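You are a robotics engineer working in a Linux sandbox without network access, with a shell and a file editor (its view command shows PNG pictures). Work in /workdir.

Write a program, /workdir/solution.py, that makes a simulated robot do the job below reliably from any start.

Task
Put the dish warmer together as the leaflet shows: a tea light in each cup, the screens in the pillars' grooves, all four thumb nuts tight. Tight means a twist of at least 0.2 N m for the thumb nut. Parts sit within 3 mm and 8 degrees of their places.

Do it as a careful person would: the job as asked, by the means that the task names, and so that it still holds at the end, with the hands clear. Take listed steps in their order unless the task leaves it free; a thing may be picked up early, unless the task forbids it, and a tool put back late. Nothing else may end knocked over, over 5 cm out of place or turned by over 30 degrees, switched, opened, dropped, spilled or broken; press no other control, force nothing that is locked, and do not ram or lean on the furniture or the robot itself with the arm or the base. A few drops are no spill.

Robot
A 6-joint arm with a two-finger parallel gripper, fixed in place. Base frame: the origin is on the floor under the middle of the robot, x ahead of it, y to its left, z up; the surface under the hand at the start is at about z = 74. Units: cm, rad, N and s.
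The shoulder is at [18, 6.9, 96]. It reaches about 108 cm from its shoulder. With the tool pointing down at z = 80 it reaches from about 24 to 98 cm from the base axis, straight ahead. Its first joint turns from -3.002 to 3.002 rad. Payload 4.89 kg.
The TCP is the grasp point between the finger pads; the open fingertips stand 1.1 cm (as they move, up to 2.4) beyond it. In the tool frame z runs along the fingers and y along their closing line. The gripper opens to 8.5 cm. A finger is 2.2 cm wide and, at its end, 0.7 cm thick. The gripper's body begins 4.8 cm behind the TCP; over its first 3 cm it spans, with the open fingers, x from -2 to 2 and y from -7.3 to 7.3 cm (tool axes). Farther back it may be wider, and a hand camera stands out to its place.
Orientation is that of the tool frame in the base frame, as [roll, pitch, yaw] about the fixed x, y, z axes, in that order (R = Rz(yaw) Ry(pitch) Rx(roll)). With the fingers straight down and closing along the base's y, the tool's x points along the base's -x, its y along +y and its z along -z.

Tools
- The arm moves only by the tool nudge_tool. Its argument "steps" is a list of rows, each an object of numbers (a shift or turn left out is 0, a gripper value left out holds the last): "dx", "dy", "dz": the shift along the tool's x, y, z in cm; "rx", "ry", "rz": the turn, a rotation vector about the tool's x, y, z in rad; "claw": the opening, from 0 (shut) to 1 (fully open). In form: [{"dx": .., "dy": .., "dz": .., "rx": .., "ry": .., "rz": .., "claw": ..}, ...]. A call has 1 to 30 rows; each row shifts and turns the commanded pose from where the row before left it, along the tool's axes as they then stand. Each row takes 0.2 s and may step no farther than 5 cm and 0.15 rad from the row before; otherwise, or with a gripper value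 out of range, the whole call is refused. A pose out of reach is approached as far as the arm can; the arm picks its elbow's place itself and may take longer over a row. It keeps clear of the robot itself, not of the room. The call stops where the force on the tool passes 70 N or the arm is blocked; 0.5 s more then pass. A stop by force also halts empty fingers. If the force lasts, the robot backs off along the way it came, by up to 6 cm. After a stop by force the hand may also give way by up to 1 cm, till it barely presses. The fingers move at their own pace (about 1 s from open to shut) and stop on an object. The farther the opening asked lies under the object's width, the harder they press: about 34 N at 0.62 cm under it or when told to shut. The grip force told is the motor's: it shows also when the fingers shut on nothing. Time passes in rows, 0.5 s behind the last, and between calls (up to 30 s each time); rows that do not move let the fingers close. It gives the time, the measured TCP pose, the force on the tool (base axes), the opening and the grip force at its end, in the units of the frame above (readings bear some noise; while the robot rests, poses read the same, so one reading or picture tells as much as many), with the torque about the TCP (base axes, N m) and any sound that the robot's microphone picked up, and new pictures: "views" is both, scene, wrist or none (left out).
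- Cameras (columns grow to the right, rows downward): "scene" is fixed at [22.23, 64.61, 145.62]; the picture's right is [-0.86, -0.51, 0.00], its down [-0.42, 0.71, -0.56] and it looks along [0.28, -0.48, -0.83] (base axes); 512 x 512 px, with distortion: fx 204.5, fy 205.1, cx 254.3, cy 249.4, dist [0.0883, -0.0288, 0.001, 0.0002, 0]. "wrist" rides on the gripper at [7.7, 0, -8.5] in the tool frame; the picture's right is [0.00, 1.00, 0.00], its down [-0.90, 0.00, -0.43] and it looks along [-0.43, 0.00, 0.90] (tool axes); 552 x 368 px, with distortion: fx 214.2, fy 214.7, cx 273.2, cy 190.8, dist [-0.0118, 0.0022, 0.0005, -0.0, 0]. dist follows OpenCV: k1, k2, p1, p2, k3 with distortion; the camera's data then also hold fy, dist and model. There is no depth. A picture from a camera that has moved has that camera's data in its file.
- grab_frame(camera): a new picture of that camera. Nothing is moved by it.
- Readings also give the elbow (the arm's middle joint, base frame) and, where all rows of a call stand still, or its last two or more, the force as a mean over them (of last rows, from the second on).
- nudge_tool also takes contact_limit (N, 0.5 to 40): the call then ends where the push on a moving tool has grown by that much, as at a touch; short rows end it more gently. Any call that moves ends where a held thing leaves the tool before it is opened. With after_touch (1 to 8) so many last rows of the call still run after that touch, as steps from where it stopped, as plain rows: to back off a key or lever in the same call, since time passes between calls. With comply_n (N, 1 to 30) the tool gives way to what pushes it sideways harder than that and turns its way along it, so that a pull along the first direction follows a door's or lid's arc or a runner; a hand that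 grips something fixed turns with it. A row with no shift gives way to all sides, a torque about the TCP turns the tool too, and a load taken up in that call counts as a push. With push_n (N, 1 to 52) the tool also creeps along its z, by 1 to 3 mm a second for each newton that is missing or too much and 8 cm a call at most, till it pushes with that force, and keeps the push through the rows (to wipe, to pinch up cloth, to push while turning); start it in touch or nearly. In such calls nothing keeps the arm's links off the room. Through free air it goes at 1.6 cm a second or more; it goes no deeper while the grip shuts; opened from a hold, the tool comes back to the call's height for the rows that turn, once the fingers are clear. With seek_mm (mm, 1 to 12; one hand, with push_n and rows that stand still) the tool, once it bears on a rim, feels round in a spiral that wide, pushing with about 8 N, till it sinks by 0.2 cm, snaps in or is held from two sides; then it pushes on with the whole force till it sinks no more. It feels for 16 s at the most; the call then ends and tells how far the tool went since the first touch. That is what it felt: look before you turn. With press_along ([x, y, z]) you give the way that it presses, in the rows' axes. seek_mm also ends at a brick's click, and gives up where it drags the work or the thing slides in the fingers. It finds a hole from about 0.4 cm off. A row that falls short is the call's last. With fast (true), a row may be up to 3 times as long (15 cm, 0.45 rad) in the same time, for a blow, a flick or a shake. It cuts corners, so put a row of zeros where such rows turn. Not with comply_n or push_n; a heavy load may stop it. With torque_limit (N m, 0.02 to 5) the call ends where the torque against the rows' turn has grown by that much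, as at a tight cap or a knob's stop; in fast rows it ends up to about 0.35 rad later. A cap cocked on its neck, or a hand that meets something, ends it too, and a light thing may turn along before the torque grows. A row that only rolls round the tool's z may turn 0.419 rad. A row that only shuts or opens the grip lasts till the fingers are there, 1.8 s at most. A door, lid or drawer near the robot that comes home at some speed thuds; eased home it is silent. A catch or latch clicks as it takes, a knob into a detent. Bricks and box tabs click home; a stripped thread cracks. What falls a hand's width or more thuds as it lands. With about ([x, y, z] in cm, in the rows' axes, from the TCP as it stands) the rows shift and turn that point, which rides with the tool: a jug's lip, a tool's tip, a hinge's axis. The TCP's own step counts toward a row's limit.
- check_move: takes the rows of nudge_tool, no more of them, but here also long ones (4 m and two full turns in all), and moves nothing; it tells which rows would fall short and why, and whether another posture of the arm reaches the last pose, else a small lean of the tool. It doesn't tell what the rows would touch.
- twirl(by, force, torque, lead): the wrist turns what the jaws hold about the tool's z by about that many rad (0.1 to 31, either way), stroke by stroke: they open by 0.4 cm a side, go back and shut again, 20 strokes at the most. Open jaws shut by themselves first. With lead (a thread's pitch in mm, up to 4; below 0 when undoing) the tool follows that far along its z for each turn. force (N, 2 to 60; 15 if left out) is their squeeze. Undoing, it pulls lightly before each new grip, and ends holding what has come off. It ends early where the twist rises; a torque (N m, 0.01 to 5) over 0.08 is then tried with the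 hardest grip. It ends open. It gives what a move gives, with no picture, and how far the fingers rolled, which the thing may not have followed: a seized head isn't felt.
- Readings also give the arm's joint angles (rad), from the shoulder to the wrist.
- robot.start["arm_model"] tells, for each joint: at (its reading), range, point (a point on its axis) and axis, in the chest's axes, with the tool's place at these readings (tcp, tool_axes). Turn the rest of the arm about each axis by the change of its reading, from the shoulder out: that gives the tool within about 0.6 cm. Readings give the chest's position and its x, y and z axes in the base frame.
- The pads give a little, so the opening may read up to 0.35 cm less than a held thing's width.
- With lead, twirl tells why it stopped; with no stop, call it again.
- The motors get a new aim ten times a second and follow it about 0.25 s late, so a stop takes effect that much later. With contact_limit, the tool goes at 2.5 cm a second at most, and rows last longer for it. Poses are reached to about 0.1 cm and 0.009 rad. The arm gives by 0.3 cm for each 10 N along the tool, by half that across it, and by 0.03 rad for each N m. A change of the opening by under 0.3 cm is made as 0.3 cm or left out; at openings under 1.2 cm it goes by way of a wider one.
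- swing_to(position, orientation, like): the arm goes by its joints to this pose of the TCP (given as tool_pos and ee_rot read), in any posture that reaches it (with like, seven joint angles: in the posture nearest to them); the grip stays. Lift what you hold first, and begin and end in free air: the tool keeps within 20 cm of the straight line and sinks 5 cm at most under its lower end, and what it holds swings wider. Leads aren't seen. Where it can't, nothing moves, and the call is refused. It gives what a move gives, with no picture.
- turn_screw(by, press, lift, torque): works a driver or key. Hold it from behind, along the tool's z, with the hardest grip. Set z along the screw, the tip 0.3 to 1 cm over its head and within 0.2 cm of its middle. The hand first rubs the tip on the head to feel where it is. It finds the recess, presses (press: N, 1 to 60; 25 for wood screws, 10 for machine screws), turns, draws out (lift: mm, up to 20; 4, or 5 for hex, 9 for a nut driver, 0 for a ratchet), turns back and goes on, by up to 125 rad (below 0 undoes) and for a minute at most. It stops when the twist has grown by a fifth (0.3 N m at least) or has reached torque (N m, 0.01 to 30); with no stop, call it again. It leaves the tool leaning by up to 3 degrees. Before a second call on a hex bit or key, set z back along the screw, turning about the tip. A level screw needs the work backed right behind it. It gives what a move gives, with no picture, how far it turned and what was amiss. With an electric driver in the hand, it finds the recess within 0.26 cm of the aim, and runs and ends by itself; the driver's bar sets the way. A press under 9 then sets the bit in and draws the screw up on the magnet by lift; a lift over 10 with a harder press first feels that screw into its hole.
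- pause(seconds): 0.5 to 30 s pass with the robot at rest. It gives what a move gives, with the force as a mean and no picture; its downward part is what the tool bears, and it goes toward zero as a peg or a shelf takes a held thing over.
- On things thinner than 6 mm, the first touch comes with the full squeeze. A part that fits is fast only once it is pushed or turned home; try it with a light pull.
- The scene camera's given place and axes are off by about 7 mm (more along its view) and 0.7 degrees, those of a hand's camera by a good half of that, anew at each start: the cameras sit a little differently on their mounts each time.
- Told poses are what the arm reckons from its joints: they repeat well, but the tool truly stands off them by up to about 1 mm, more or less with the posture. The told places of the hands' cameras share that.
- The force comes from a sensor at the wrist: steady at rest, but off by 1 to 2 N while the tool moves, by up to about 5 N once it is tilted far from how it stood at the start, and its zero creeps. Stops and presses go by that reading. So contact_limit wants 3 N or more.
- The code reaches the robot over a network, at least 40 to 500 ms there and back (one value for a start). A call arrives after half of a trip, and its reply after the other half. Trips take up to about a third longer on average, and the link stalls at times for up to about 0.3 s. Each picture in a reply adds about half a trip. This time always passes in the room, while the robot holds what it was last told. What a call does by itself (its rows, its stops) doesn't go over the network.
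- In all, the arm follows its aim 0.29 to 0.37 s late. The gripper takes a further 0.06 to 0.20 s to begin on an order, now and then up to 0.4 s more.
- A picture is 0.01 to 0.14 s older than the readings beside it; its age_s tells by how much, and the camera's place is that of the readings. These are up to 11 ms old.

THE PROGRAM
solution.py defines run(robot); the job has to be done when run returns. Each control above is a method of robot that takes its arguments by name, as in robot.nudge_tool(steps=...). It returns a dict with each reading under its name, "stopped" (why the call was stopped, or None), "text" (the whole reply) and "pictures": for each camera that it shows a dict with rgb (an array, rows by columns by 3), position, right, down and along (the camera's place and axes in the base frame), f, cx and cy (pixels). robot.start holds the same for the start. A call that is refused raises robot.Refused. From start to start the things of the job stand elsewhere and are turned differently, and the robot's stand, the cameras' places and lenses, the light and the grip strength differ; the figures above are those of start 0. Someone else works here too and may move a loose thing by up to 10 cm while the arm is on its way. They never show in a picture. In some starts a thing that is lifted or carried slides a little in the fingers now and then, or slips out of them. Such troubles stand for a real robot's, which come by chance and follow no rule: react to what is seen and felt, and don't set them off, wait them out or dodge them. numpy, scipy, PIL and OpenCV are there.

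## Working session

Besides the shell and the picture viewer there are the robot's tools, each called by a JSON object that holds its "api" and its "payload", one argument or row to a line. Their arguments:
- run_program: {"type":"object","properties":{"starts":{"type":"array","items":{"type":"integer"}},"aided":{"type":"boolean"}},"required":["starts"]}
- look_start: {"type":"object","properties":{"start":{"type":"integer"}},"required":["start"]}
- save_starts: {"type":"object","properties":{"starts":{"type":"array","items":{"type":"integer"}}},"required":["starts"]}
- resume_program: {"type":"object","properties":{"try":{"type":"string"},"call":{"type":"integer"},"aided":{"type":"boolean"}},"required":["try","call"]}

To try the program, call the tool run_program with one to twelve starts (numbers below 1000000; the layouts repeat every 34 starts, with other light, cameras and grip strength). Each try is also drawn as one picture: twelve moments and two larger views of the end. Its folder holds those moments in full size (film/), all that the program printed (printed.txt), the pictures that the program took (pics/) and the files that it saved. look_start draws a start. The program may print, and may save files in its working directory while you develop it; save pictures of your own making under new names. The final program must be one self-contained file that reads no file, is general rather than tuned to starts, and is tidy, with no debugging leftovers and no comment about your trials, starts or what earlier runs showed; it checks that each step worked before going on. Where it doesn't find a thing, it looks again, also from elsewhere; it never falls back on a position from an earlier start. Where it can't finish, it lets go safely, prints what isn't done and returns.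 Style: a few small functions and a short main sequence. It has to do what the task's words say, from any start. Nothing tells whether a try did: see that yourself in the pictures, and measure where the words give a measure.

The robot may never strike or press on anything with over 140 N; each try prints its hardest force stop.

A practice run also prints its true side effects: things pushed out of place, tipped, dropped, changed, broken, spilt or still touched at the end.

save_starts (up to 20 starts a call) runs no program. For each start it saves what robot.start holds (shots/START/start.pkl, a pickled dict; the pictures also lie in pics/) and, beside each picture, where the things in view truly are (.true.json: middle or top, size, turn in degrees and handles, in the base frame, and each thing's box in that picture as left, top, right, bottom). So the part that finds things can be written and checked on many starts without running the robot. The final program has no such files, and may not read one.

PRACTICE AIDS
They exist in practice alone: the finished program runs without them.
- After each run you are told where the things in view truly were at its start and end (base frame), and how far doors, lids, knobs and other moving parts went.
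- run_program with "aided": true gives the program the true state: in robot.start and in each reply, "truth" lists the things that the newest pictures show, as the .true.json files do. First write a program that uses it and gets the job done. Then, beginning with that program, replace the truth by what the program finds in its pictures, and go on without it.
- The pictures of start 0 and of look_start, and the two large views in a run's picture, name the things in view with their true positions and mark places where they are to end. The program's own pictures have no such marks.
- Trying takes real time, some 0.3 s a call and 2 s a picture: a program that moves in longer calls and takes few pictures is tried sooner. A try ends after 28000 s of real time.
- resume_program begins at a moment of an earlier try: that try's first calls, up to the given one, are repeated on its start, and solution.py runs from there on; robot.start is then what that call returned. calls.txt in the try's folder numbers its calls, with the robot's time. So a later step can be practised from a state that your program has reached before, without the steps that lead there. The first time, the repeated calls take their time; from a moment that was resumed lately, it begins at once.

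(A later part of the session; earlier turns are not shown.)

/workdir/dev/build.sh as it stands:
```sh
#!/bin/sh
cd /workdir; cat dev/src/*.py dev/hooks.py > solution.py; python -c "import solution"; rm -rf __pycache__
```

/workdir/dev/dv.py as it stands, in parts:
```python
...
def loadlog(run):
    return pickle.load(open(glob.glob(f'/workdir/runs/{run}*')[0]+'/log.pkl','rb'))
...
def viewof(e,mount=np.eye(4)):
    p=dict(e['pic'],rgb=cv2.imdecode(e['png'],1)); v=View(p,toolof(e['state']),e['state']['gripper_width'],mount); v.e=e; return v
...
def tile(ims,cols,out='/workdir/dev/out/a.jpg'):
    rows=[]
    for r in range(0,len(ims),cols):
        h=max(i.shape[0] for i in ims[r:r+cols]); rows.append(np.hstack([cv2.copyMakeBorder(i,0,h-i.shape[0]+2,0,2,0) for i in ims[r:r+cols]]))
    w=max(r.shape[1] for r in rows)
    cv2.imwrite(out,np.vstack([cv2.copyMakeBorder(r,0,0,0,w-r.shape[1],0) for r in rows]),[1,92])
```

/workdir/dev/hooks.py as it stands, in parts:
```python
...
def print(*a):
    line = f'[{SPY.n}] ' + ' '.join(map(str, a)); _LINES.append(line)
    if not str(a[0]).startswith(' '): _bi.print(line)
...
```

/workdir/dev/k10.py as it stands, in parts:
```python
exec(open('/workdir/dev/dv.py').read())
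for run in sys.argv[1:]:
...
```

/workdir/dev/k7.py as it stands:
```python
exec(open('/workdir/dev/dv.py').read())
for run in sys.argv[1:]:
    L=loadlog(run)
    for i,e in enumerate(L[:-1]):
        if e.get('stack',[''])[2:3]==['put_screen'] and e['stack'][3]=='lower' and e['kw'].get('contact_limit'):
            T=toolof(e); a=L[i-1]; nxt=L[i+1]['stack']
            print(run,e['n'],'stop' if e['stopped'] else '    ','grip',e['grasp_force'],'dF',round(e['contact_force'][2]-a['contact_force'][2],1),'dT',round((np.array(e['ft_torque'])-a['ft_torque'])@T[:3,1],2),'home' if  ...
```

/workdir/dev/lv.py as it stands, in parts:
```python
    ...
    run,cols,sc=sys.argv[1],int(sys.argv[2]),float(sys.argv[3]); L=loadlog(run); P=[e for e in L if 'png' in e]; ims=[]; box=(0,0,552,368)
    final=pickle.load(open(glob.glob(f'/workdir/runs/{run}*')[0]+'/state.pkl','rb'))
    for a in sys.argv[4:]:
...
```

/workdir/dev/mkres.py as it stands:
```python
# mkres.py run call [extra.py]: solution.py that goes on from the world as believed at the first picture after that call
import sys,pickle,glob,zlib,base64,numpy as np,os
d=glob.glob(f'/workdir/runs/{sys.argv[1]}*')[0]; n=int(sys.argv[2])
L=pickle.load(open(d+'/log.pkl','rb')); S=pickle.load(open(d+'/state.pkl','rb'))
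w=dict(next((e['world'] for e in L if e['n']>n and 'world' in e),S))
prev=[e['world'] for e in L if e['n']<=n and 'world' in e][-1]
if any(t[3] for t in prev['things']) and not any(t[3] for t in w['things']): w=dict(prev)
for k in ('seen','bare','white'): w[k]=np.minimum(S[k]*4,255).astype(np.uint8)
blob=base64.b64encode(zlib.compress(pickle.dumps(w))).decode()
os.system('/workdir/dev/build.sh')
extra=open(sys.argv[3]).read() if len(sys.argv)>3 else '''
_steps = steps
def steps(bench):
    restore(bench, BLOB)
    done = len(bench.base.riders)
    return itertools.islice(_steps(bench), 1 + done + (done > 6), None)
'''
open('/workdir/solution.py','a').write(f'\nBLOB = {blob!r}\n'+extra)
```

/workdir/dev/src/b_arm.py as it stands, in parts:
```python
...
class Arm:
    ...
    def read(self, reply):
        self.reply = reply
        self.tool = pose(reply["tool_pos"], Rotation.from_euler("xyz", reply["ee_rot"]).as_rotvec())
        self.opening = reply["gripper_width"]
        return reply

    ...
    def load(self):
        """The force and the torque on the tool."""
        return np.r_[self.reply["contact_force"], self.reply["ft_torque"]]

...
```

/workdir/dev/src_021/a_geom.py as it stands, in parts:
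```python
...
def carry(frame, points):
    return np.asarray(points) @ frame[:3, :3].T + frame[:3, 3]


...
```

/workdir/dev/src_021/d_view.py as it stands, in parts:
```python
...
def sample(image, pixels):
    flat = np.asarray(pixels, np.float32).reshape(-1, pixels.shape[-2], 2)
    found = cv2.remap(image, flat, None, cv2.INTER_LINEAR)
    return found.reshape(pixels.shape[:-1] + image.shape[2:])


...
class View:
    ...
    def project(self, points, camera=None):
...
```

```bash
cd /workdir && awk -F'[][]' '$2>=370' runs/022_start0/lines.txt | cut -c1-170 | head -60; echo; awk -F'[][]' '$2>=255' runs/022_start1/lines.txt | cut -c1-170 | head -90
```

```text
[373]     base [-0.01 -0.04] 0.0018 [0.63 0.43]
[373]   seat thumb nut True [0.02 0.07 0.18] [ 0.    -0.012 -0.   ] 0.88
[381]     held [ 0.   -0.02 -0.  ] [-0. -0.  0.] [0.73 0.74] at [-0.01  0.04  2.77]
[381]     base [-0.02 -0.02] -0.0029 [0.78 0.79]
[382]     held [0.02 0.01 0.  ] [ 0. -0. -0.] [0.74 0.74] at [0.01 0.04 2.78]
[382]     base [0.02 0.02] 0.0009 [0.78 0.52]
[385]     lower thumb nut 0.4 -> 0.88 True [-0.8, -0.2, -1.4] [0.05, -0.07, 0.03]
[395] Trouble: the thumb nut does not screw down tight.
[399]     base [-0.04 -0.03] -0.0024 [0.81 1.  ]
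[431] Trouble: stopped in row 2: the held thing left the tool; the commanded pose is now the measured one.
[435] DROP thumb nut ['persist', 'install', 'put_nut', 'bring'] tool [ 61.8 -17.6  87.9] from [ 61.8 -17.6] on base [-33.6  -0.4  13.9] [([75.8, 3.6, 74.7], 0), ([57.6, 2
[437]     base [0.03 0.01] -0.0 [0.8 1. ]
[470]     held [-0.05  0.01 -0.01] [ 0. -0. -0.] [0.36 0.83] at [-0.19  0.01  2.84]
[470]     base [-0.    0.03] 0.0013 [0.8  0.78]
[471]     held [-0.04  0.01 -0.01] [ 0. -0. -0.] [0.36 0.81] at [-0.24  0.01  2.84]
[471]     base [0.01 0.01] 0.0004 [0.78 0.54]
[474]     lower thumb nut 0.4 -> 0.4 False [-0.5, -0.3, -0.7] [0.03, -0.07, 0.05]
[484] Trouble: the thumb nut does not screw down tight.
[488]     base [-0.01 -0.14] -0.007 [0.79 0.94]
[517] Trouble: the fingers shut to 1.6 cm on the thumb nut.
[521]     base [-0.02 -0.03] 0.0016 [0.78 0.94]
[550] Trouble: the fingers shut to 1.6 cm on the thumb nut.
[554]     base [0.02 0.01] -0.0008 [0.77 0.94]
[554] Not in place: 3 x thumb nut

[259]     lower screen 5.2 -> 6.11 True [0.3, 1.3, 0.0] [-0.15, -0.04, -0.06]
[260]     held [-0.07 -0.02  0.03] [-0. -0. -0.] [0.79 0.38] at [ 0.35 -0.04  5.58]
[263]     lower screen 5.4 -> 5.45 False [1.2, 1.2, 1.4] [-0.25, 0.21, 0.0]
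[264]     lower screen -0.5 -> 3.16 True [-0.6, 0.7, 0.9] [-0.07, -0.12, -0.04]
[265]     lower screen -0.5 -> 3.17 True [-0.4, 0.5, 0.8] [-0.05, -0.09, -0.04]
[266]     lower screen -0.5 -> 3.15 True [0.4, 0.8, 1.0] [-0.09, 0.08, -0.01]
[267]     lower screen -0.5 -> 3.09 True [-0.1, 1.0, -0.7] [-0.17, 0.01, -0.05]
[268]     lower screen -0.5 -> 3.07 True [-0.6, 0.3, 0.1] [-0.06, -0.09, -0.05]
[268] Trouble: the screen sticks 3.1 cm over its seat.
[276]     base [0.01 0.01] 0.0011 [0.82 1.  ]
[284]     held [-0.   -0.04 -0.  ] [0. 0. 0.] [0.75 0.37] at [0.23 0.   5.66]
[284]     base [ 0.02 -0.04] 0.0006 [0.76 0.73]
[285]     held [-0.02 -0.04  0.  ] [-0.    -0.    -0.001] [0.8  0.38] at [ 0.22 -0.04  5.66]
[285]     base [-0.01  0.02] -0.0007 [0.87 0.55]
[288]     lower screen 5.2 -> 6.15 True [0.3, 0.4, -0.2] [-0.1, 0.02, -0.04]
[289]     held [0.01 0.02 0.  ] [ 0.    -0.     0.001] [0.83 0.36] at [ 0.21 -0.01  5.62]
[292]     lower screen 5.4 -> 5.43 False [-0.1, 1.2, -0.7] [-0.19, 0.02, -0.05]
[293]     lower screen -0.5 -> -0.0 True [-0.5, 0.8, 0.8] [-0.14, -0.07, -0.05]
[296]     base [-0.02  0.01] -0.0004 [0.78 0.67]
[296]   seat screen True [-0.    0.03  0.  ] [0.    0.    0.002] 0.91
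[304]     held [-0.06 -0.09  0.  ] [ 0.    -0.    -0.001] [0.49 0.39] at [-1.3   0.02  5.62]
[304]     base [ 0.02 -0.01] 0.0015 [0.88 0.64]
[305]     held [0.   0.01 0.  ] [-0. -0. -0.] [0.77 0.38] at [-1.3   0.02  5.62]
[305]     base [0. 0.] -0.0001 [0.73 0.54]
[310]     lower screen 5.2 -> 6.19 True [-0.5, 0.1, 1.0] [-0.03, -0.06, -0.02]
[311]     held [ 0.01 -0.01  0.  ] [-0. -0.  0.] [0.78 0.39] at [-1.28  0.01  5.61]
[314]     lower screen 5.4 -> 5.37 False [-0.5, -0.3, 0.0] [0.03, -0.06, -0.02]
[315]     lower screen -0.5 -> -0.03 True [-0.1, 0.7, 0.5] [-0.11, 0.02, -0.02]
[318]     base [ 0. -0.] -0.002 [0.75 0.68]
[318]   seat screen True [0.   0.07 0.  ] [0.    0.    0.001] 0.82
[333]     held [ 0.09  0.05 -0.07] [-0.    -0.001  0.   ] [0.83 0.63] at [-0.02  0.06  2.97]
[333]     base [ 0.   -0.02] 0.0008 [0.73 0.48]
[334]     held [-0.01 -0.    0.01] [-0.    -0.002 -0.   ] [0.83 0.63] at [-0.03  0.06  2.98]
[334]     base [-0.02 -0.02] -0.0013 [0.73 0.25]
[338]     lower grate 0.9 -> 0.96 False [-0.2, -0.4, -3.6] [0.06, -0.03, -0.01]
[339]     lower grate -0.5 -> 0.02 True [0.4, 0.9, -0.1] [0.06, 0.21, -0.01]
[342]     base [0.01 0.02] 0.0 [0.77 0.53]
[342]   seat grate True [ 0.01 -0.01  0.04] [-0.004  0.     0.   ] 0.83
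[349] Trouble: stopped in row 2: the held thing left the tool; the commanded pose is now the measured one.
[353] DROP thumb nut ['persist', 'install', 'put_nut', 'bring'] tool [ 36.6 -23.   87.8] from [ 36.6 -23. ] on base [-17.2  23.3  13.8] [([36.5, -32.0, 74.7], 180), ([56.
[355]     base [-0.01 -0.01] 0.0001 [0.8 1. ]
[363]     held [-0.04 -0.03 -0.01] [ 0. -0.  0.] [0.36 0.83] at [-0.19  0.02  2.82]
[363]     base [0.02 0.01] -0.0013 [0.78 0.53]
[364]     held [-0.04 -0.04 -0.01] [ 0. -0.  0.] [0.38 0.79] at [-0.23 -0.02  2.81]
[364]     base [0.02 0.01] 0.0026 [0.77 0.51]
[367]     lower thumb nut 0.4 -> 0.43 False [-0.4, 0.0, 1.1] [-0.01, -0.06, -0.01]
[377] Trouble: the thumb nut does not screw down tight.
[381]     base [-0.03  0.03] -0.0046 [0.82 0.94]
[385] Trouble: the fingers shut to 1.6 cm on the thumb nut.
[389]     base [ 0.03 -0.01] 0.0021 [0.84 0.94]
[403] Trouble: the thumb nut does not screw down tight.
[407]     base [-0.04 -0.01] -0.0018 [0.82 0.94]
[411] Trouble: the fingers shut to 2.1 cm on the thumb nut.
[415]     base [0.05 0.01] 0.001 [0.83 0.94]
[415] Not in place: 4 x thumb nut
```

```bash
cd /workdir && python dev/lv.py 022_start0 3 2.2 176,100,376,300 376-399 465-471 && python - <<'E'
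import cv2; print(cv2.imread('/workdir/dev/out/a.jpg').shape)
E
```

```text
(1326, 1326, 3)
```

View /workdir/dev/out/a.jpg

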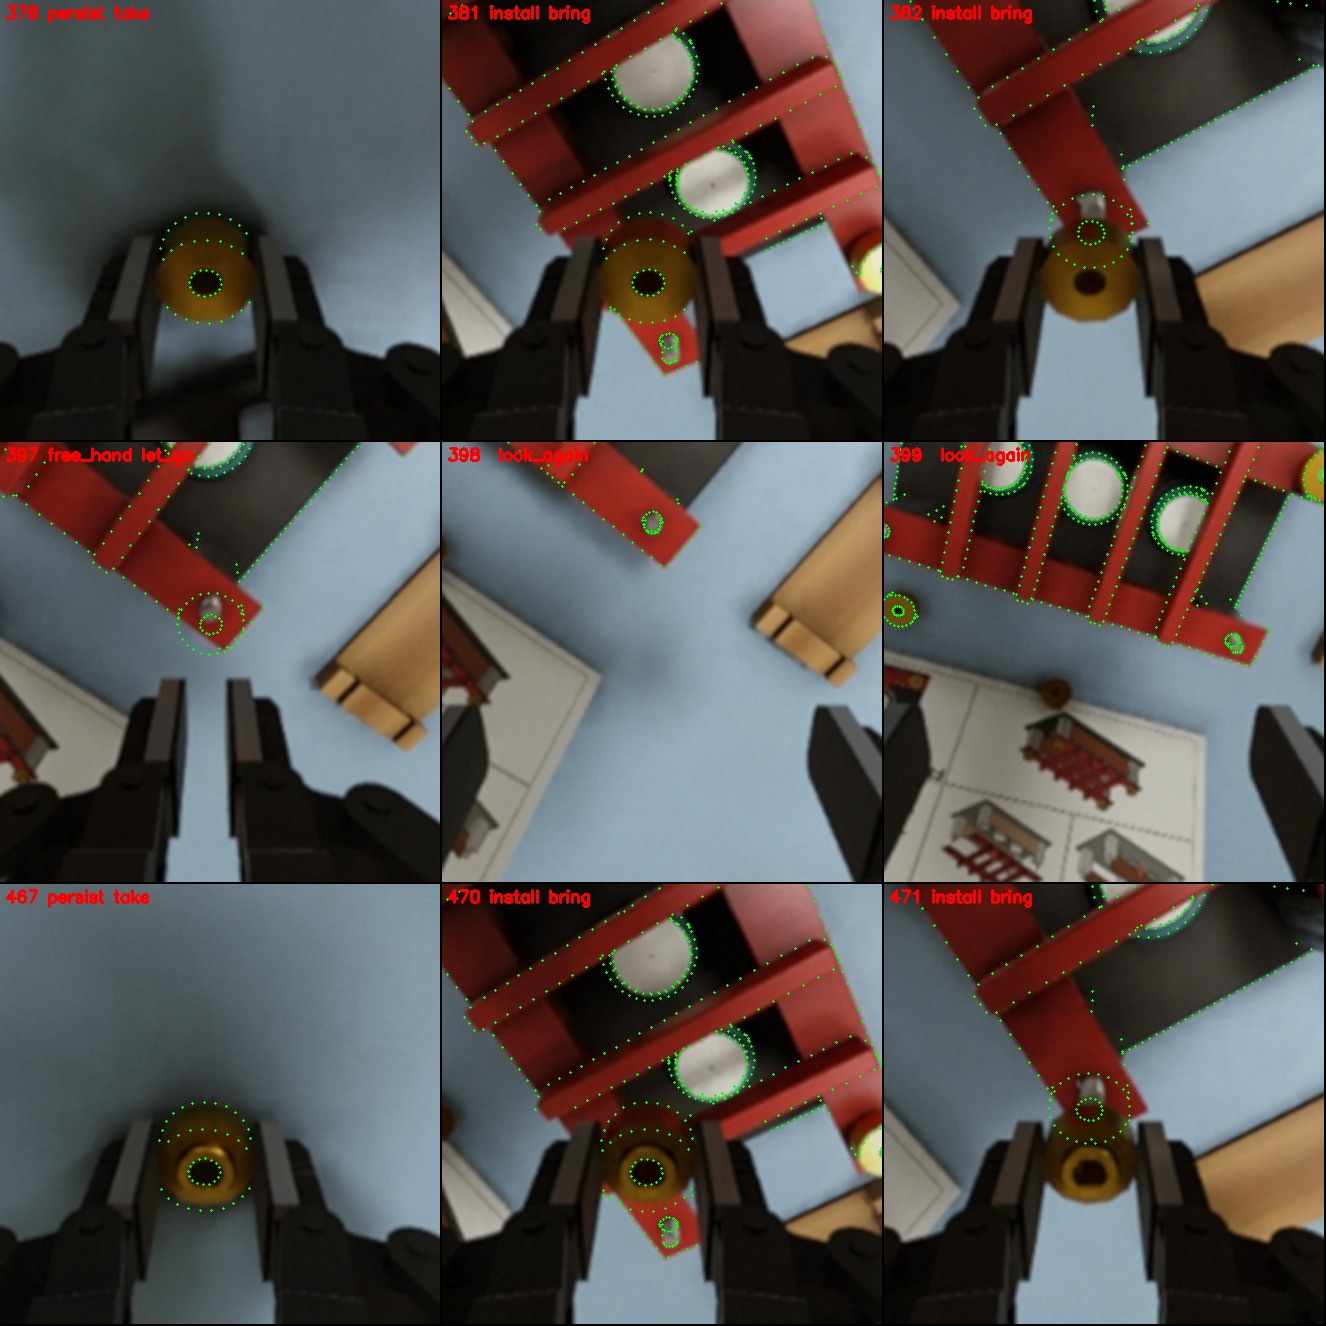

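```bash
cd /workdir && grep -H "lower thumb" runs/02[012]_start*/lines.txt | sed 's/runs.//; s/.lines.txt//' | cut -c1-120
```

```text
020_start3:[249]     lower thumb nut 0.4 -> 0.77 True [0.4, 0.4, 0.4] [-0.01, 0.05, 0.03]
020_start3:[267]     lower thumb nut 0.4 -> 0.73 True [0.4, 0.8, 0.5] [-0.07, 0.01, 0.03]
020_start3:[285]     lower thumb nut 0.4 -> 0.78 True [-0.7, 0.0, 1.7] [0.01, -0.1, 0.0]
020_start3:[314]     lower thumb nut 0.4 -> 0.74 True [-0.5, -0.2, 0.1] [-0.02, -0.08, 0.02]
021_start1:[286]     lower thumb nut 0.4 -> 0.76 True [-0.1, 0.1, 0.8] [-0.04, -0.05, -0.02]
021_start1:[304]     lower thumb nut 0.4 -> 0.74 True [-0.1, -0.3, 0.7] [0.06, -0.14, 0.0]
021_start2:[264]     lower thumb nut 0.4 -> 0.77 True [0.8, 0.1, 2.1] [0.02, 0.16, 0.02]
021_start2:[283]     lower thumb nut 0.4 -> 0.74 True [0.7, 1.0, 1.7] [-0.16, 0.0, 0.02]
021_start4:[369]     lower thumb nut 0.4 -> 0.73 True [0.6, 0.0, 0.5] [0.1, 0.03, 0.02]
021_start4:[387]     lower thumb nut 0.4 -> 0.78 True [0.6, 0.0, 0.1] [-0.01, 0.05, 0.0]
021_start4:[406]     lower thumb nut 0.4 -> 0.74 True [0.6, -0.4, 1.2] [0.05, 0.06, 0.02]
021_start4:[424]     lower thumb nut 0.4 -> 0.75 True [0.3, -0.6, -0.1] [0.06, 0.07, 0.02]
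021_start6:[330]     lower thumb nut 0.4 -> 1.16 True [0.5, 0.0, 0.7] [0.02, 0.07, 0.01]
021_start6:[333]     lower thumb nut 0.4 -> 0.93 True [-0.6, 0.0, -1.1] [0.09, 0.05, -0.01]
021_start6:[351]     lower thumb nut 0.4 -> 0.75 True [1.6, 0.1, 1.4] [0.06, 0.16, 0.0]
021_start6:[369]     lower thumb nut 0.4 -> 0.77 True [0.6, 0.6, 1.4] [-0.04, 0.08, 0.01]
021_start6:[387]     lower thumb nut 0.4 -> 0.74 True [0.0, 0.4, 0.5] [-0.08, -0.01, 0.0]
021_start8:[306]     lower thumb nut 0.4 -> 1.06 True [0.1, 0.2, 0.5] [-0.01, 0.02, -0.02]
021_start8:[309]     lower thumb nut 0.4 -> 0.69 True [-0.2, -0.1, 1.1] [0.0, -0.05, -0.02]
022_start0:[358]     lower thumb nut 0.4 -> 1.05 True [-2.6, -0.3, -0.4] [0.07, 0.14, 0.02]
022_start0:[361]     lower thumb nut 0.4 -> 1.16 True [0.1, -0.1, 0.0] [0.04, -0.05, 0.03]
022_start0:[364]     lower thumb nut 0.4 -> 1.12 True [-0.1, -0.4, -0.4] [0.04, -0.06, 0.02]
022_start0:[367]     lower thumb nut 0.4 -> 0.68 True [-1.0, -0.2, 0.4] [0.0, -0.03, 0.02]
022_start0:[385]     lower thumb nut 0.4 -> 0.88 True [-0.8, -0.2, -1.4] [0.05, -0.07, 0.03]
022_start0:[474]     lower thumb nut 0.4 -> 0.4 False [-0.5, -0.3, -0.7] [0.03, -0.07, 0.05]
022_start1:[367]     lower thumb nut 0.4 -> 0.43 False [-0.4, 0.0, 1.1] [-0.01, -0.06, -0.01]
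022_start10:[263]     lower thumb nut 0.4 -> 0.77 True [0.3, -0.1, 0.4] [-0.02, 0.12, 0.01]
022_start10:[281]     lower thumb nut 0.4 -> 0.71 True [0.3, 0.8, -0.1] [-0.13, 0.13, 0.02]
022_start10:[299]     lower thumb nut 0.4 -> 0.74 True [1.7, 0.7, 0.2] [-0.11, 0.17, 0.03]
022_start10:[326]     lower thumb nut 0.4 -> 0.74 True [1.2, 0.1, 0.0] [-0.08, 0.14, 0.02]
022_start11:[302]     lower thumb nut 0.4 -> 0.79 True [0.0, 0.7, 1.3] [-0.14, -0.03, 0.03]
022_start11:[320]     lower thumb nut 0.4 -> 0.86 True [-1.5, 0.9, -1.2] [-0.1, -0.2, 0.03]
022_start11:[338]     lower thumb nut 0.4 -> 0.74 True [-0.1, 0.6, 0.7] [-0.09, -0.08, 0.0]
022_start11:[356]     lower thumb nut 0.4 -> 0.76 True [0.1, 0.7, 0.6] [-0.11, -0.07, 0.0]
022_start2:[261]     lower thumb nut 0.4 -> 0.76 True [1.1, 0.2, 1.7] [0.02, 0.17, 0.02]
022_start2:[279]     lower thumb nut 0.4 -> 0.75 True [0.4, 0.2, 2.2] [-0.05, -0.02, 0.02]
022_start2:[297]     lower thumb nut 0.4 -> 1.04 True [0.9, -0.1, 0.2] [0.02, 0.15, 0.01]
022_start2:[300]     lower thumb nut 0.4 -> 1.1 True [-0.1, -0.2, 1.1] [0.03, 0.01, 0.02]
022_start2:[303]     lower thumb nut 0.4 -> 0.69 True [0.9, -1.1, 2.3] [0.11, 0.07, 0.01]
022_start2:[323]     lower thumb nut 0.4 -> 0.77 True [0.5, 0.5, 1.6] [-0.06, 0.12, 0.02]
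022_start7:[264]     lower thumb nut 0.4 -> 0.73 True [0.0, 0.2, 1.3] [0.03, 0.01, -0.03]
022_start7:[283]     lower thumb nut 0.4 -> 0.77 True [1.7, 0.3, 1.3] [-0.1, 0.16, -0.02]
022_start7:[301]     lower thumb nut 0.4 -> 0.75 True [0.5, 0.3, 1.4] [-0.04, 0.09, -0.02]
022_start7:[319]     lower thumb nut 0.4 -> 0.76 True [0.5, 0.0, 1.5] [0.0, 0.09, 0.0]
022_start8:[283]     lower thumb nut 0.4 -> 0.72 True [-0.2, 0.6, 1.6] [-0.02, -0.02, -0.02]
022_start8:[304]     lower thumb nut 0.4 -> 0.74 True [0.1, 0.3, 1.0] [0.0, -0.04, -0.05]
022_start8:[324]     lower thumb nut 0.4 -> 0.75 True [0.5, 0.8, 1.3] [-0.11, 0.02, -0.06]
022_start8:[343]     lower thumb nut 0.4 -> 0.76 True [0.3, -0.9, 1.1] [0.11, 0.0, -0.05]
022_start9:[297]     lower thumb nut 0.4 -> 0.75 True [0.2, 0.1, 0.6] [0.01, -0.01, 0.0]
022_start9:[315]     lower thumb nut 0.4 -> 1.18 True [0.0, -0.1, 1.1] [0.02, -0.02, 0.0]
022_start9:[318]     lower thumb nut 0.4 -> 1.14 True [0.1, 0.0, 0.3] [-0.01, 0.01, 0.01]
022_start9:[321]     lower thumb nut 0.4 -> 0.69 True [0.5, 0.0, 1.3] [0.01, -0.01, 0.02]
022_start9:[340]     lower thumb nut 0.4 -> 0.75 True [0.2, 0.1, 1.4] [-0.01, 0.0, 0.01]
022_start9:[360]     lower thumb nut 0.4 -> 0.77 True [-0.1, 0.4, 0.7] [-0.05, -0.04, 0.02]
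```

```bash
cd /workdir && awk -F'[][]' '$2>=205 && $2<=250' runs/022_start12/lines.txt | cut -c1-150; echo;  awk -F'[][]' '$2>=210 && $2<=255' runs/022_start11/lines.txt | cut -c1-150; python dev/k7.py 022_start{0,1,2,7,8,9,10,11}; python - <<'E'
import pickle,glob
for s,a,b in ((12,218,223),(11,224,228)):
  L=pickle.load(open(f'/workdir/runs/022_start{s}/log.pkl','rb'))
  for e in L[a:b]: print(s,e['n'],e['stack'][-3:],e['tool_pos'],e['ee_rot'],e['contact_force'],e['ft_torque'],e['grasp_force'],e['stopped'])
E
```

```text
[208]     held [-0.07  0.04  0.  ] [-0.  0.  0.] [0.89 0.37] at [-1.28  0.01  5.64]
[208]     base [-0.04 -0.  ] -0.0011 [0.84 0.68]
[209]     held [-1.03  0.03  0.  ] [-0.     0.    -0.002] [0.52 0.43] at [-2.31  0.04  5.64]
[209]     base [-0.01 -0.01] -0.0003 [0.76 0.64]
[222]     lower screen 5.2 -> 5.44 False [0.4, -2.0, 5.6] [0.26, 0.06, 0.03]
[222] Trouble: the screen does not meet the pillars.
[230]     base [ 0.05 -0.01] -0.0015 [0.8  0.99]
[238]     held [-0.01  0.01  0.  ] [-0. -0. -0.] [0.62 0.39] at [-1.23  0.01  5.69]
[238]     base [-0.01  0.01] 0.0014 [0.83 0.67]
[239]     held [-0.99  0.04 -0.  ] [ 0.    -0.    -0.003] [0.55 0.45] at [-2.22  0.04  5.69]
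[239]     base [-0.03 -0.01] -0.0007 [0.78 0.64]
[244]     lower screen 5.2 -> 5.43 False [0.3, -2.4, 5.2] [0.3, 0.1, 0.06]
[244] Trouble: the screen does not meet the pillars.

[211]     lower screen 5.4 -> 5.37 False [0.4, 0.1, -0.9] [0.02, 0.02, 0.04]
[212]     lower screen -0.5 -> -0.01 True [0.2, 0.7, 2.0] [-0.09, 0.08, 0.03]
[215]     base [ 0.   -0.01] -0.0002 [0.78 0.72]
[215]   seat screen True [ 0.   -0.02  0.  ] [ 0.     0.    -0.006] 1.0
[223]     held [0.85 0.03 0.  ] [ 0.     0.    -0.001] [0.75 0.44] at [-0.35  0.11  5.66]
[223]     base [ 0.01 -0.01] -0.0003 [0.86 0.67]
[224]     held [-0.91 -0.02 -0.  ] [-0.    -0.    -0.001] [0.65 0.53] at [-1.26  0.08  5.66]
[224]     base [-0.01  0.01] 0.0007 [0.66 0.59]
[227]     lower screen 5.2 -> 5.34 False [1.4, -0.2, 2.6] [-0.09, 0.13, 0.07]
[227] Trouble: the screen does not meet the pillars.
[237]     base [0.03 0.01] -0.0009 [0.77 0.94]
[245]     held [-0.01  0.01  0.  ] [-0.    -0.    -0.001] [0.69 0.52] at [-1.22  0.09  5.62]
[245]     base [0.02 0.  ] -0.0001 [0.83 0.66]
[246]     held [-0.07  0.01  0.  ] [ 0.  0. -0.] [0.71 0.52] at [-1.28  0.1   5.62]
[246]     base [-0.04  0.01] 0.0016 [0.69 0.59]
[249]     lower screen 5.2 -> 6.16 True [-0.6, 0.4, 0.7] [-0.06, -0.1, 0.02]
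[250]     held [ 0.02 -0.01 -0.  ] [-0.  0. -0.] [0.68 0.53] at [-1.26  0.09  5.58]
[253]     lower screen 5.4 -> 5.38 False [-0.5, 0.3, -0.3] [-0.09, -0.06, 0.04]
[254]     lower screen -0.5 -> -0.01 True [-0.6, 0.4, -0.1] [-0.12, -0.2, 0.04]
022_start0 246 stop grip 28.7 dF -0.1 dT 0.06  
022_start0 253 stop grip 28.7 dF 1.3 dT -0.1  
022_start0 260 stop grip 29.2 dF 1.1 dT 0.04  
022_start0 269      grip 29.5 dF 3.3 dT -0.28  
022_start0 276 stop grip 28.3 dF 1.0 dT -0.01  
022_start0 283      grip 28.8 dF 0.3 dT 0.01 home 
022_start0 303 stop grip 29.2 dF -0.4 dT -0.02  
022_start0 310 stop grip 28.6 dF -0.4 dT -0.03  
022_start0 317      grip 29.2 dF -0.4 dT -0.04 home 
022_start2 201      grip 19.3 dF 0.6 dT 0.04 home 
022_start2 221      grip 18.8 dF -0.2 dT 0.05 home 
022_start7 200      grip 26.7 dF -0.2 dT 0.07 home 
022_start7 222      grip 27.4 dF -0.2 dT -0.04 home 
022_start8 209      grip 20.2 dF 2.5 dT 0.12  
022_start8 216      grip 20.4 dF -0.1 dT -0.08 home 
022_start8 236      grip 20.0 dF 2.5 dT 0.15  
022_start8 243      grip 20.5 dF 0.6 dT -0.06 home 
022_start9 232      grip 21.2 dF 0.3 dT 0.02 home 
022_start9 252      grip 21.2 dF 0.2 dT -0.07 home 
022_start10 200      grip 26.0 dF 0.1 dT 0.03 home 
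022_start10 222      grip 26.1 dF 0.2 dT -0.01 home 
022_start11 211      grip 29.8 dF -0.4 dT -0.02 home 
022_start11 253      grip 30.2 dF 0.6 dT -0.03 home 
12 218 ['install', 'put_screen', 'bring'] [66.81, -23.06, 89.54] [3.138, 0.0, 1.854] [-0.2, 0.4, -0.6] [-0.04, -0.01, 0.02] 37.4 None
12 219 ['install', 'put_screen', 'bring'] [66.81, -23.06, 89.52] [3.138, 0.0, 1.819] [-0.3, 0.4, -0.9] [-0.02, -0.03, 0.02] 38.2 None
12 220 ['install', 'put_screen', 'bring'] [66.79, -23.07, 89.49] [3.138, 0.0, 1.859] [-0.2, -0.1, -1.3] [0.04, -0.02, 0.03] 37.5 None
12 221 ['level_screen', 'lower', 'lower'] [67.31, -22.91, 88.83] [3.138, 0.0, 1.859] [-0.6, 0.5, -0.7] [-0.05, -0.09, 0.02] 38.1 None
12 222 ['level_screen', 'lower', 'lower'] [67.35, -23.04, 86.3] [3.137, -0.009, 1.857] [0.4, -2.0, 5.6] [0.26, 0.06, 0.03] 37.6 None
11 224 ['install', 'put_screen', 'bring'] [68.83, -23.18, 89.6] [-3.14, 0.0, 2.82] [-0.3, 0.4, -0.7] [-0.08, -0.03, 0.02] 30.2 None
11 225 ['install', 'put_screen', 'bring'] [68.83, -23.18, 89.58] [-3.14, 0.0, 2.82] [-0.6, 0.0, -0.9] [0.0, -0.08, 0.02] 29.9 None
11 226 ['level_screen', 'lower', 'lower'] [68.58, -23.64, 88.82] [-3.14, 0.0, 2.82] [-1.0, 0.3, -1.0] [-0.05, -0.13, 0.02] 30.6 None
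11 227 ['level_screen', 'lower', 'lower'] [68.59, -23.7, 86.2] [-3.14, -0.003, 2.822] [1.4, -0.2, 2.6] [-0.09, 0.13, 0.07] 30.5 None
```

```bash
cd /workdir && python dev/lv.py 022_start12 2 1.5 205-209 && cp dev/out/a.jpg dev/out/b.jpg && python dev/lv.py 022_start11 2 1.5 220-224 && python - <<'E'
import cv2,numpy as np
a=cv2.imread('/workdir/dev/out/b.jpg');b=cv2.imread('/workdir/dev/out/a.jpg');print(a.shape,b.shape)
cv2.imwrite('/workdir/dev/out/a.jpg',np.vstack([a,b])[:,:],[1,90])
E
```

```text
(1108, 1660, 3) (1108, 1660, 3)
```

View /workdir/dev/out/b.jpg

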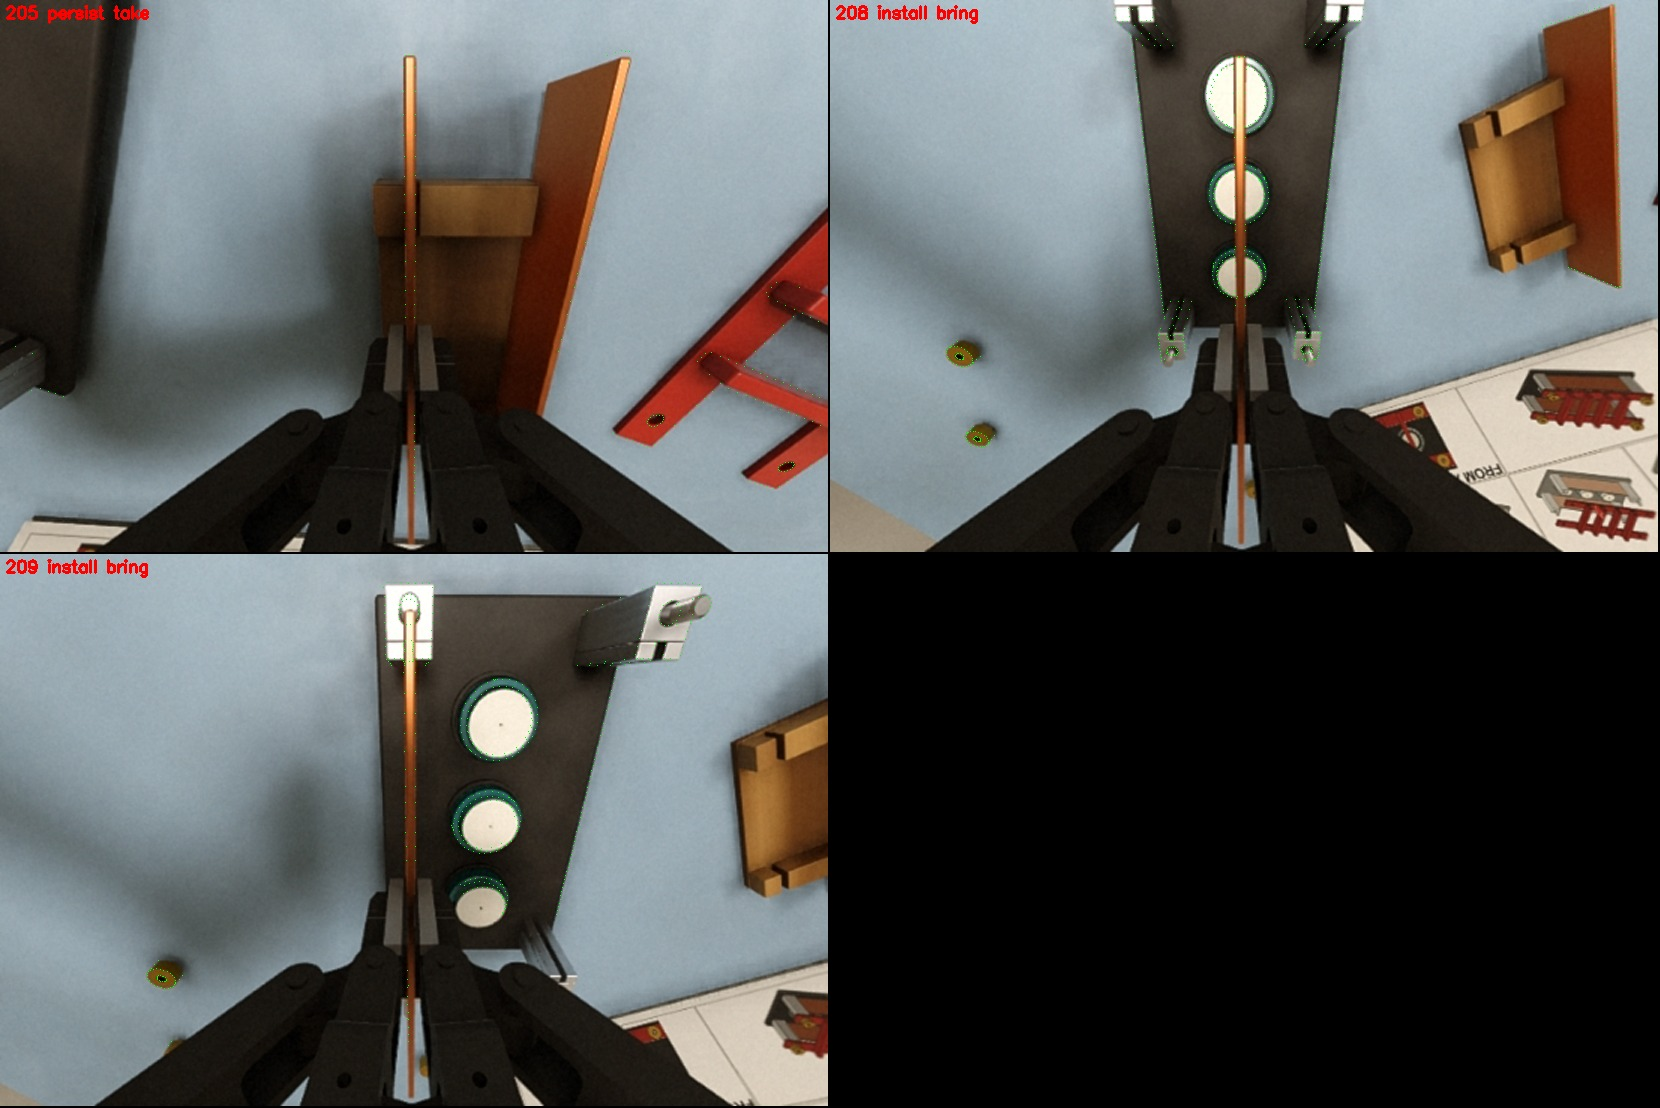

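```bash
cd /workdir && cat > dev/k11.py <<'E'
exec(open('/workdir/dev/dv.py').read())
ims=[]
for run in sys.argv[1:]:
    L=loadlog(run); P=[e for e in L if 'png' in e and 'world' in e and any(t[3] and t[0]=='screen' for t in e['world']['things'])]
    for e in P[:4]:
        v=viewof(e,e['world']['mount']); c=(slice(20,75),slice(258,290))
        a=v.picture['rgb'][c][...,::-1]; m=np.uint8(v.masks['copper'][c]*255)[...,None].repeat(3,2)
        im=cv2.resize(np.hstack([a,m]),None,fx=3,fy=3,interpolation=cv2.INTER_NEAREST)
        cv2.putText(im,f"{run[9:]}:{e['n']}",(2,160),0,0.45,(0,255,0),1); ims.append(im)
tile(ims,8)
E
python dev/k11.py 022_start{0,1,2,7,8,9,10,11,12} 021_start{4,5,6}
```

```text
(no output)
```

View /workdir/dev/out/a.jpg

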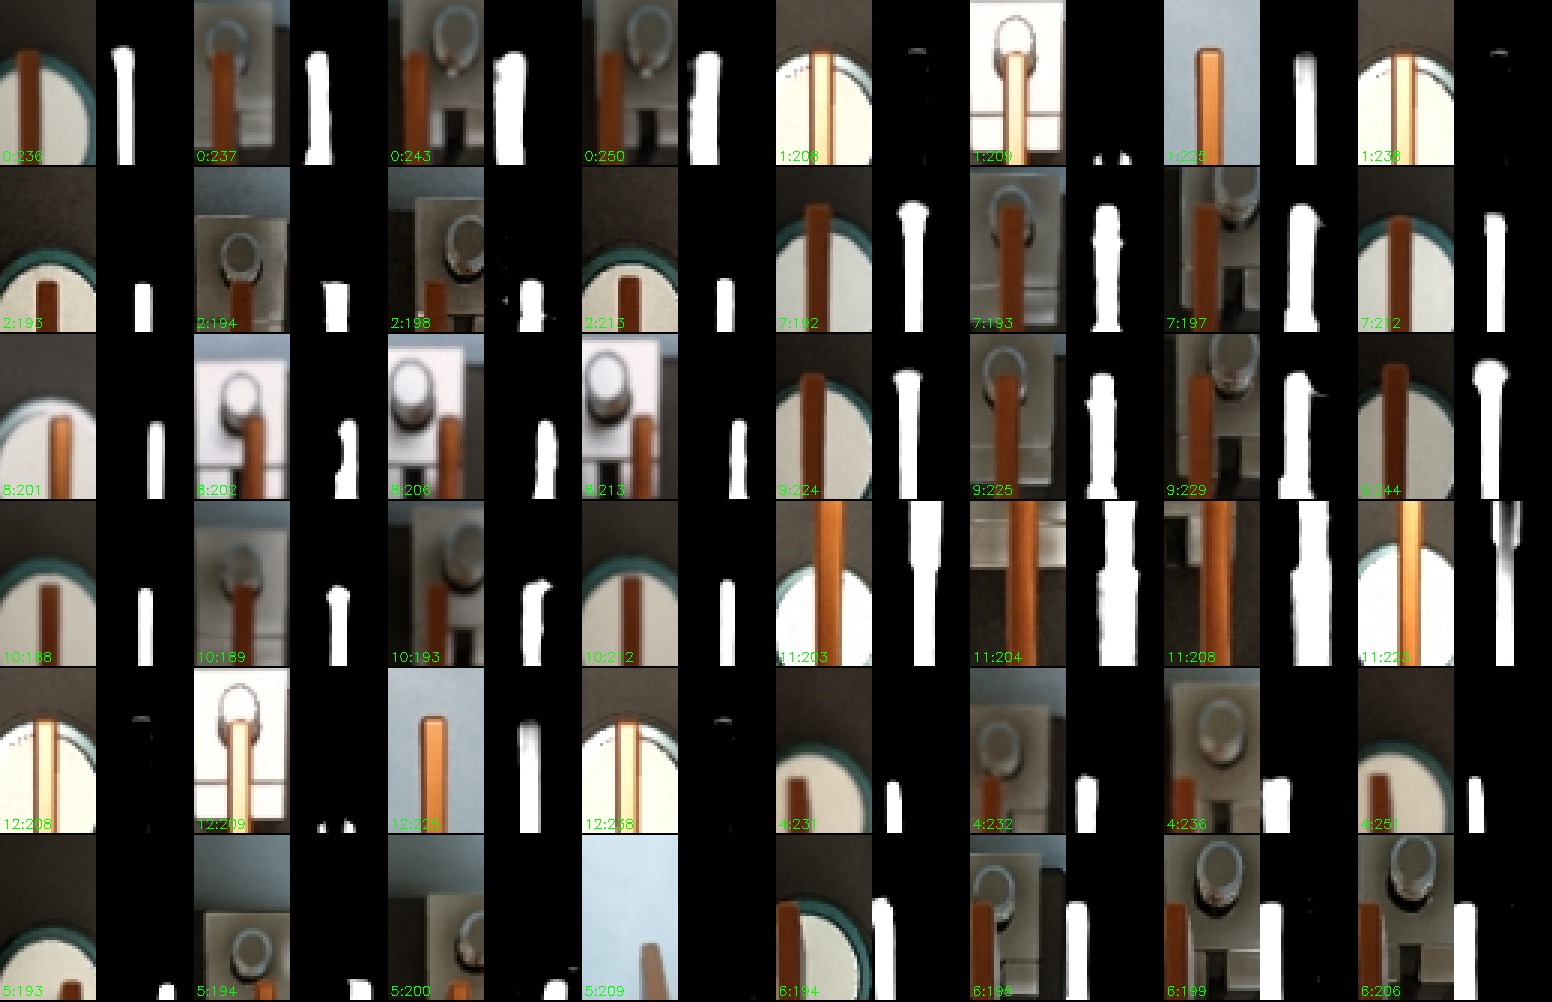

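```bash
cd /workdir && sed -i "s#glob.glob(f'/workdir/runs/{run}\*')\[0\]#sorted(glob.glob(f'/workdir/runs/{run}*'))[0]#" dev/dv.py dev/lv.py && sed -i "s#d=glob.glob(f'/workdir/runs/{sys.argv\[1\]}\*')\[0\]#d=sorted(glob.glob(f'/workdir/runs/{sys.argv[1]}*'))[0]#" dev/mkres.py && grep -n "sorted(glob" dev/dv.py dev/lv.py dev/mkres.py | cut -c1-90 && cat > dev/k12.py <<'E'
exec(open('/workdir/dev/dv.py').read())
import matplotlib; matplotlib.use('Agg')
E
python -c "import matplotlib" 2>&1; cat > dev/k12.py <<'E'
exec(open('/workdir/dev/dv.py').read())
ims=[]
for a in sys.argv[1:]:
    run,n=a.split(':'); L=loadlog(run); e=L[int(n)]
    v=viewof(e,e['world']['mount']); rgb=v.picture['rgb'].astype(np.float32)
    log=np.log(cv2.GaussianBlur(rgb,(0,0),0.8)+6); t=np.median(log[v.masks['table']>0.9],axis=0); w=(log-t)[...,0]-(log-t)[...,2]
    T=v.tool@e['world']['grip']; sg=np.sign(T[:3,0]@v.tool[:3,0])
    s=np.arange(8.0,12.5,0.25)
    P=lambda y: v.project(carry(T,np.c_[sg*s,0*s+y,0*s+4.6]))
    print(a,'px',P(0)[10].round(),'\n c',sample(w.astype(np.float32),P(0)).round(2),'\n s',((sample(w.astype(np.float32),P(0.35))+sample(w.astype(np.float32),P(-0.35)))/2).round(2))
E
python dev/k12.py 022_start12:208 022_start12:209 022_start2:193 022_start2:194 022_start11:223 022_start11:224 022_start8:202 022_start1:255; awk -F'[][]' '$2>=205 && $2<=262' runs/022_start1/lines.txt | cut -c1-150
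```

```text
dev/dv.py:4:for _f in sorted(glob.glob('/workdir/dev/src/[a-z]_*.py')): exec(compile(open(
dev/dv.py:7:    return pickle.load(open(sorted(glob.glob(f'/workdir/runs/{run}*'))[0]+'/lo
dev/lv.py:11:    final=pickle.load(open(sorted(glob.glob(f'/workdir/runs/{run}*'))[0]+'/st
dev/mkres.py:3:d=sorted(glob.glob(f'/workdir/runs/{sys.argv[1]}*'))[0]; n=int(sys.argv[2])
Traceback (most recent call last):
  File "<string>", line 1, in <module>
    import matplotlib
ModuleNotFoundError: No module named 'matplotlib'
022_start12:208 px [272.  32.] 
 c [1.21 1.05 0.9  0.72 0.58 0.49 0.42 0.38 0.35 0.34 0.42 0.38 0.37 0.36 0.   0.   0.   0.  ] 
 s [0.33 0.45 0.48 0.03 0.21 0.21 0.21 0.21 0.21 0.15 0.39 0.39 0.38 0.37 0.   0.   0.   0.  ]
022_start12:209 px [273.  35.] 
 c [1.32 1.25 1.09 0.89 0.71 0.57 0.43 0.36 0.31 0.29 0.18 0.17 0.07 0.04 0.   0.   0.   0.  ] 
 s [0.44 0.43 0.44 0.49 0.55 0.57 0.15 0.19 0.15 0.15 0.15 0.15 0.06 0.03 0.   0.   0.   0.  ]
022_start2:193 px [273.  57.] 
 c [ 1.89  1.78  1.8   1.82  1.71  1.77  1.7   1.77  1.78  1.87  0.45 -0.31  0.47  0.45  0.44  0.44  0.45  0.06] 
 s [ 0.27 -0.19  0.47  0.46  0.47 -0.05  0.3   0.3   0.3   0.29  0.26 -0.13  0.51  0.45  0.48  0.46  0.44  0.07]
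022_start2:194 px [272.  55.] 
 c [ 2.06  1.85  1.93  1.98  1.9   1.76  1.82  1.79  1.96  1.88  0.35  0.49  0.4   0.05  0.02  0.01 -0.    0.  ] 
 s [ 0.51  0.52  0.55  0.52  0.52  0.51  0.46  0.4   0.39  0.41  0.4   0.39  0.38  0.05  0.01  0.01 -0.    0.  ]
022_start11:223 px [274.  19.] 
 c [1.64 1.61 1.57 1.48 1.41 1.32 1.17 1.07 0.91 0.84 0.73 0.63 0.55 0.   0.   0.   0.   0.  ] 
 s [ 0.43  0.47 -0.08  0.17  0.17  0.17  0.17  0.17  0.19  0.39  0.4   0.41  0.41  0.    0.    0.    0.    0.  ]
022_start11:224 px [276. -13.] 
 c [1.51 1.4  1.35 1.27 1.19 1.17 1.06 1.04 1.05 0.   0.   0.   0.   0.   0.   0.   0.   0.  ] 
 s [0.44 0.23 0.16 0.16 0.16 0.17 0.16 0.12 0.01 0.   0.   0.   0.   0.   0.   0.   0.   0.  ]
022_start8:202 px [277.  46.] 
 c [1.7  1.66 1.67 1.62 1.67 1.64 1.65 1.54 1.43 1.41 0.44 0.23 0.24 0.03 0.03 0.04 0.   0.  ] 
 s [0.47 0.47 0.47 0.46 0.48 0.47 0.33 0.24 0.24 0.24 0.26 0.23 0.22 0.04 0.04 0.03 0.   0.  ]
[206]     lower pillar 7.1 -> 8.01 True [-0.1, -0.1, 0.8] [-0.03, -0.02, -0.01]
[209]     lower pillar 7.1 -> 8.02 True [-0.7, 0.0, 0.2] [0.0, -0.14, -0.02]
[212]     lower pillar 7.1 -> 7.97 True [-0.3, 0.6, 0.4] [-0.13, -0.08, -0.02]
[215]     lower pillar 7.1 -> 7.98 True [0.0, 0.1, 0.8] [-0.04, -0.04, -0.02]
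[218]     lower pillar 7.1 -> 7.97 True [-0.1, 0.1, 0.3] [-0.06, -0.02, 0.0]
[221]     lower pillar 7.1 -> 7.94 True [-0.1, 0.7, -0.1] [-0.15, -0.05, 0.0]
[224]     lower pillar 7.1 -> 7.93 True [-0.2, 1.0, 0.6] [-0.18, -0.06, -0.01]
[227]     lower pillar 7.1 -> 7.1 False [-0.3, 1.2, -1.1] [-0.14, -0.09, 0.0]
[228]     lower pillar -0.5 -> 0.07 True [-0.5, 0.7, 0.3] [-0.12, -0.07, -0.01]
[231]     base [0.01 0.02] 0.0028 [0.79 0.45]
[231]   seat pillar True [-0.05  0.   -0.05] [ 0.004 -0.001  0.004] 0.8
[239]     held [ 0.06 -0.03 -0.02] [ 0.    -0.    -0.001] [0.7  0.36] at [ 0.36 -0.    5.64]
[239]     base [-0.01 -0.05] -0.0008 [0.76 0.64]
[240]     held [ 0.09 -0.02 -0.02] [ 0. -0. -0.] [0.97 0.27] at [ 0.45 -0.02  5.62]
[240]     base [-0.    0.04] -0.0008 [0.87 0.55]
[259]     lower screen 5.2 -> 6.11 True [0.3, 1.3, 0.0] [-0.15, -0.04, -0.06]
[260]     held [-0.07 -0.02  0.03] [-0. -0. -0.] [0.79 0.38] at [ 0.35 -0.04  5.58]Traceback (most recent call last):
  File "/workdir/dev/k12.py", line 5, in <module>
    v=viewof(e,e['world']['mount']); rgb=v.picture['rgb'].astype(np.float32)
               ~^^^^^^^^^
KeyError: 'world'
```

```bash
cd /workdir && python dev/k7.py 022_start1 && python - <<'E'
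import pickle,glob,json
L=pickle.load(open('/workdir/runs/022_start1/log.pkl','rb'))
for e in L[258:266]: print(e['n'],e['stack'][-3:],e['tool_pos'],e['ee_rot'],e['contact_force'],e['ft_torque'],e['grasp_force'])
import numpy as np
R=[]
for f in sorted(glob.glob('/workdir/shots/*/start.pkl')):
    p=pickle.load(open(f,'rb'))['pictures']['wrist']; R.append((int(f.split('/')[-2]),p['f'],p['cy'],p['rgb'].shape[0],p['rgb'].shape[1],np.degrees(np.arctan(p['cy']/p['f']))))
R=np.array(sorted(R,key=lambda r:r[-1])); np.set_printoptions(suppress=True,precision=1,linewidth=150); print(len(R)); print(R[:8]); print(R[-4:]); print(np.percentile(R[:,-1],[0,10,25,50,75,100]))
E
```

```text
022_start1 263      grip 16.6 dF 1.8 dT 0.18 home stuck
022_start1 292      grip 16.6 dF 0.1 dT 0.0 home 
022_start1 314      grip 16.6 dF 0.4 dT -0.04 home 
258 ['level_screen', 'lower', 'lower'] [60.58, -24.66, 88.67] [3.14, 0.351, -2.342] [0.0, 0.8, -0.5] [-0.18, 0.03, -0.04] 16.2
259 ['level_screen', 'lower', 'lower'] [60.65, -24.74, 86.74] [3.14, 0.355, -2.342] [0.3, 1.3, 0.0] [-0.15, -0.04, -0.06] 16.0
260 ['install', 'put_screen', 'level_screen'] [60.55, -24.67, 87.75] [3.14, 0.351, -2.342] [-0.3, 0.6, -1.4] [-0.1, -0.03, -0.05] 15.8
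261 ['install', 'put_screen', 'aim_at'] [60.04, -24.34, 87.35] [3.14, 0.351, -2.342] [0.2, 0.6, -0.3] [-0.13, 0.06, -0.02] 15.9
262 ['aim_at', 'lower', 'lower'] [60.05, -24.34, 87.35] [3.14, 0.351, -2.342] [0.3, 0.6, -0.4] [-0.13, 0.07, -0.02] 16.4
263 ['put_screen', 'lower', 'lower'] [60.09, -24.31, 86.01] [3.14, 0.345, -2.342] [1.2, 1.2, 1.4] [-0.25, 0.21, 0.0] 16.6
264 ['press_home', 'lower', 'lower'] [60.13, -24.34, 83.71] [3.14, 0.354, -2.342] [-0.6, 0.7, 0.9] [-0.07, -0.12, -0.04] 16.7
265 ['press_home', 'lower', 'lower'] [60.11, -24.35, 83.71] [3.14, 0.358, -2.342] [-0.4, 0.5, 0.8] [-0.05, -0.09, -0.04] 16.5
34
[[  0.  214.2 190.8 368.  552.   41.7]
 [  1.  214.2 190.8 368.  552.   41.7]
 [ 10.  214.2 190.8 368.  552.   41.7]
 [ 11.  214.2 190.8 368.  552.   41.7]
 [ 12.  214.2 190.8 368.  552.   41.7]
 [ 13.  214.2 190.8 368.  552.   41.7]
 [ 14.  214.2 190.8 368.  552.   41.7]
 [ 15.  214.2 190.8 368.  552.   41.7]]
[[  6.  214.2 190.8 368.  552.   41.7]
 [  7.  214.2 190.8 368.  552.   41.7]
 [  8.  214.2 190.8 368.  552.   41.7]
 [  9.  214.2 190.8 368.  552.   41.7]]
[41.7 41.7 41.7 41.7 41.7 41.7]
```

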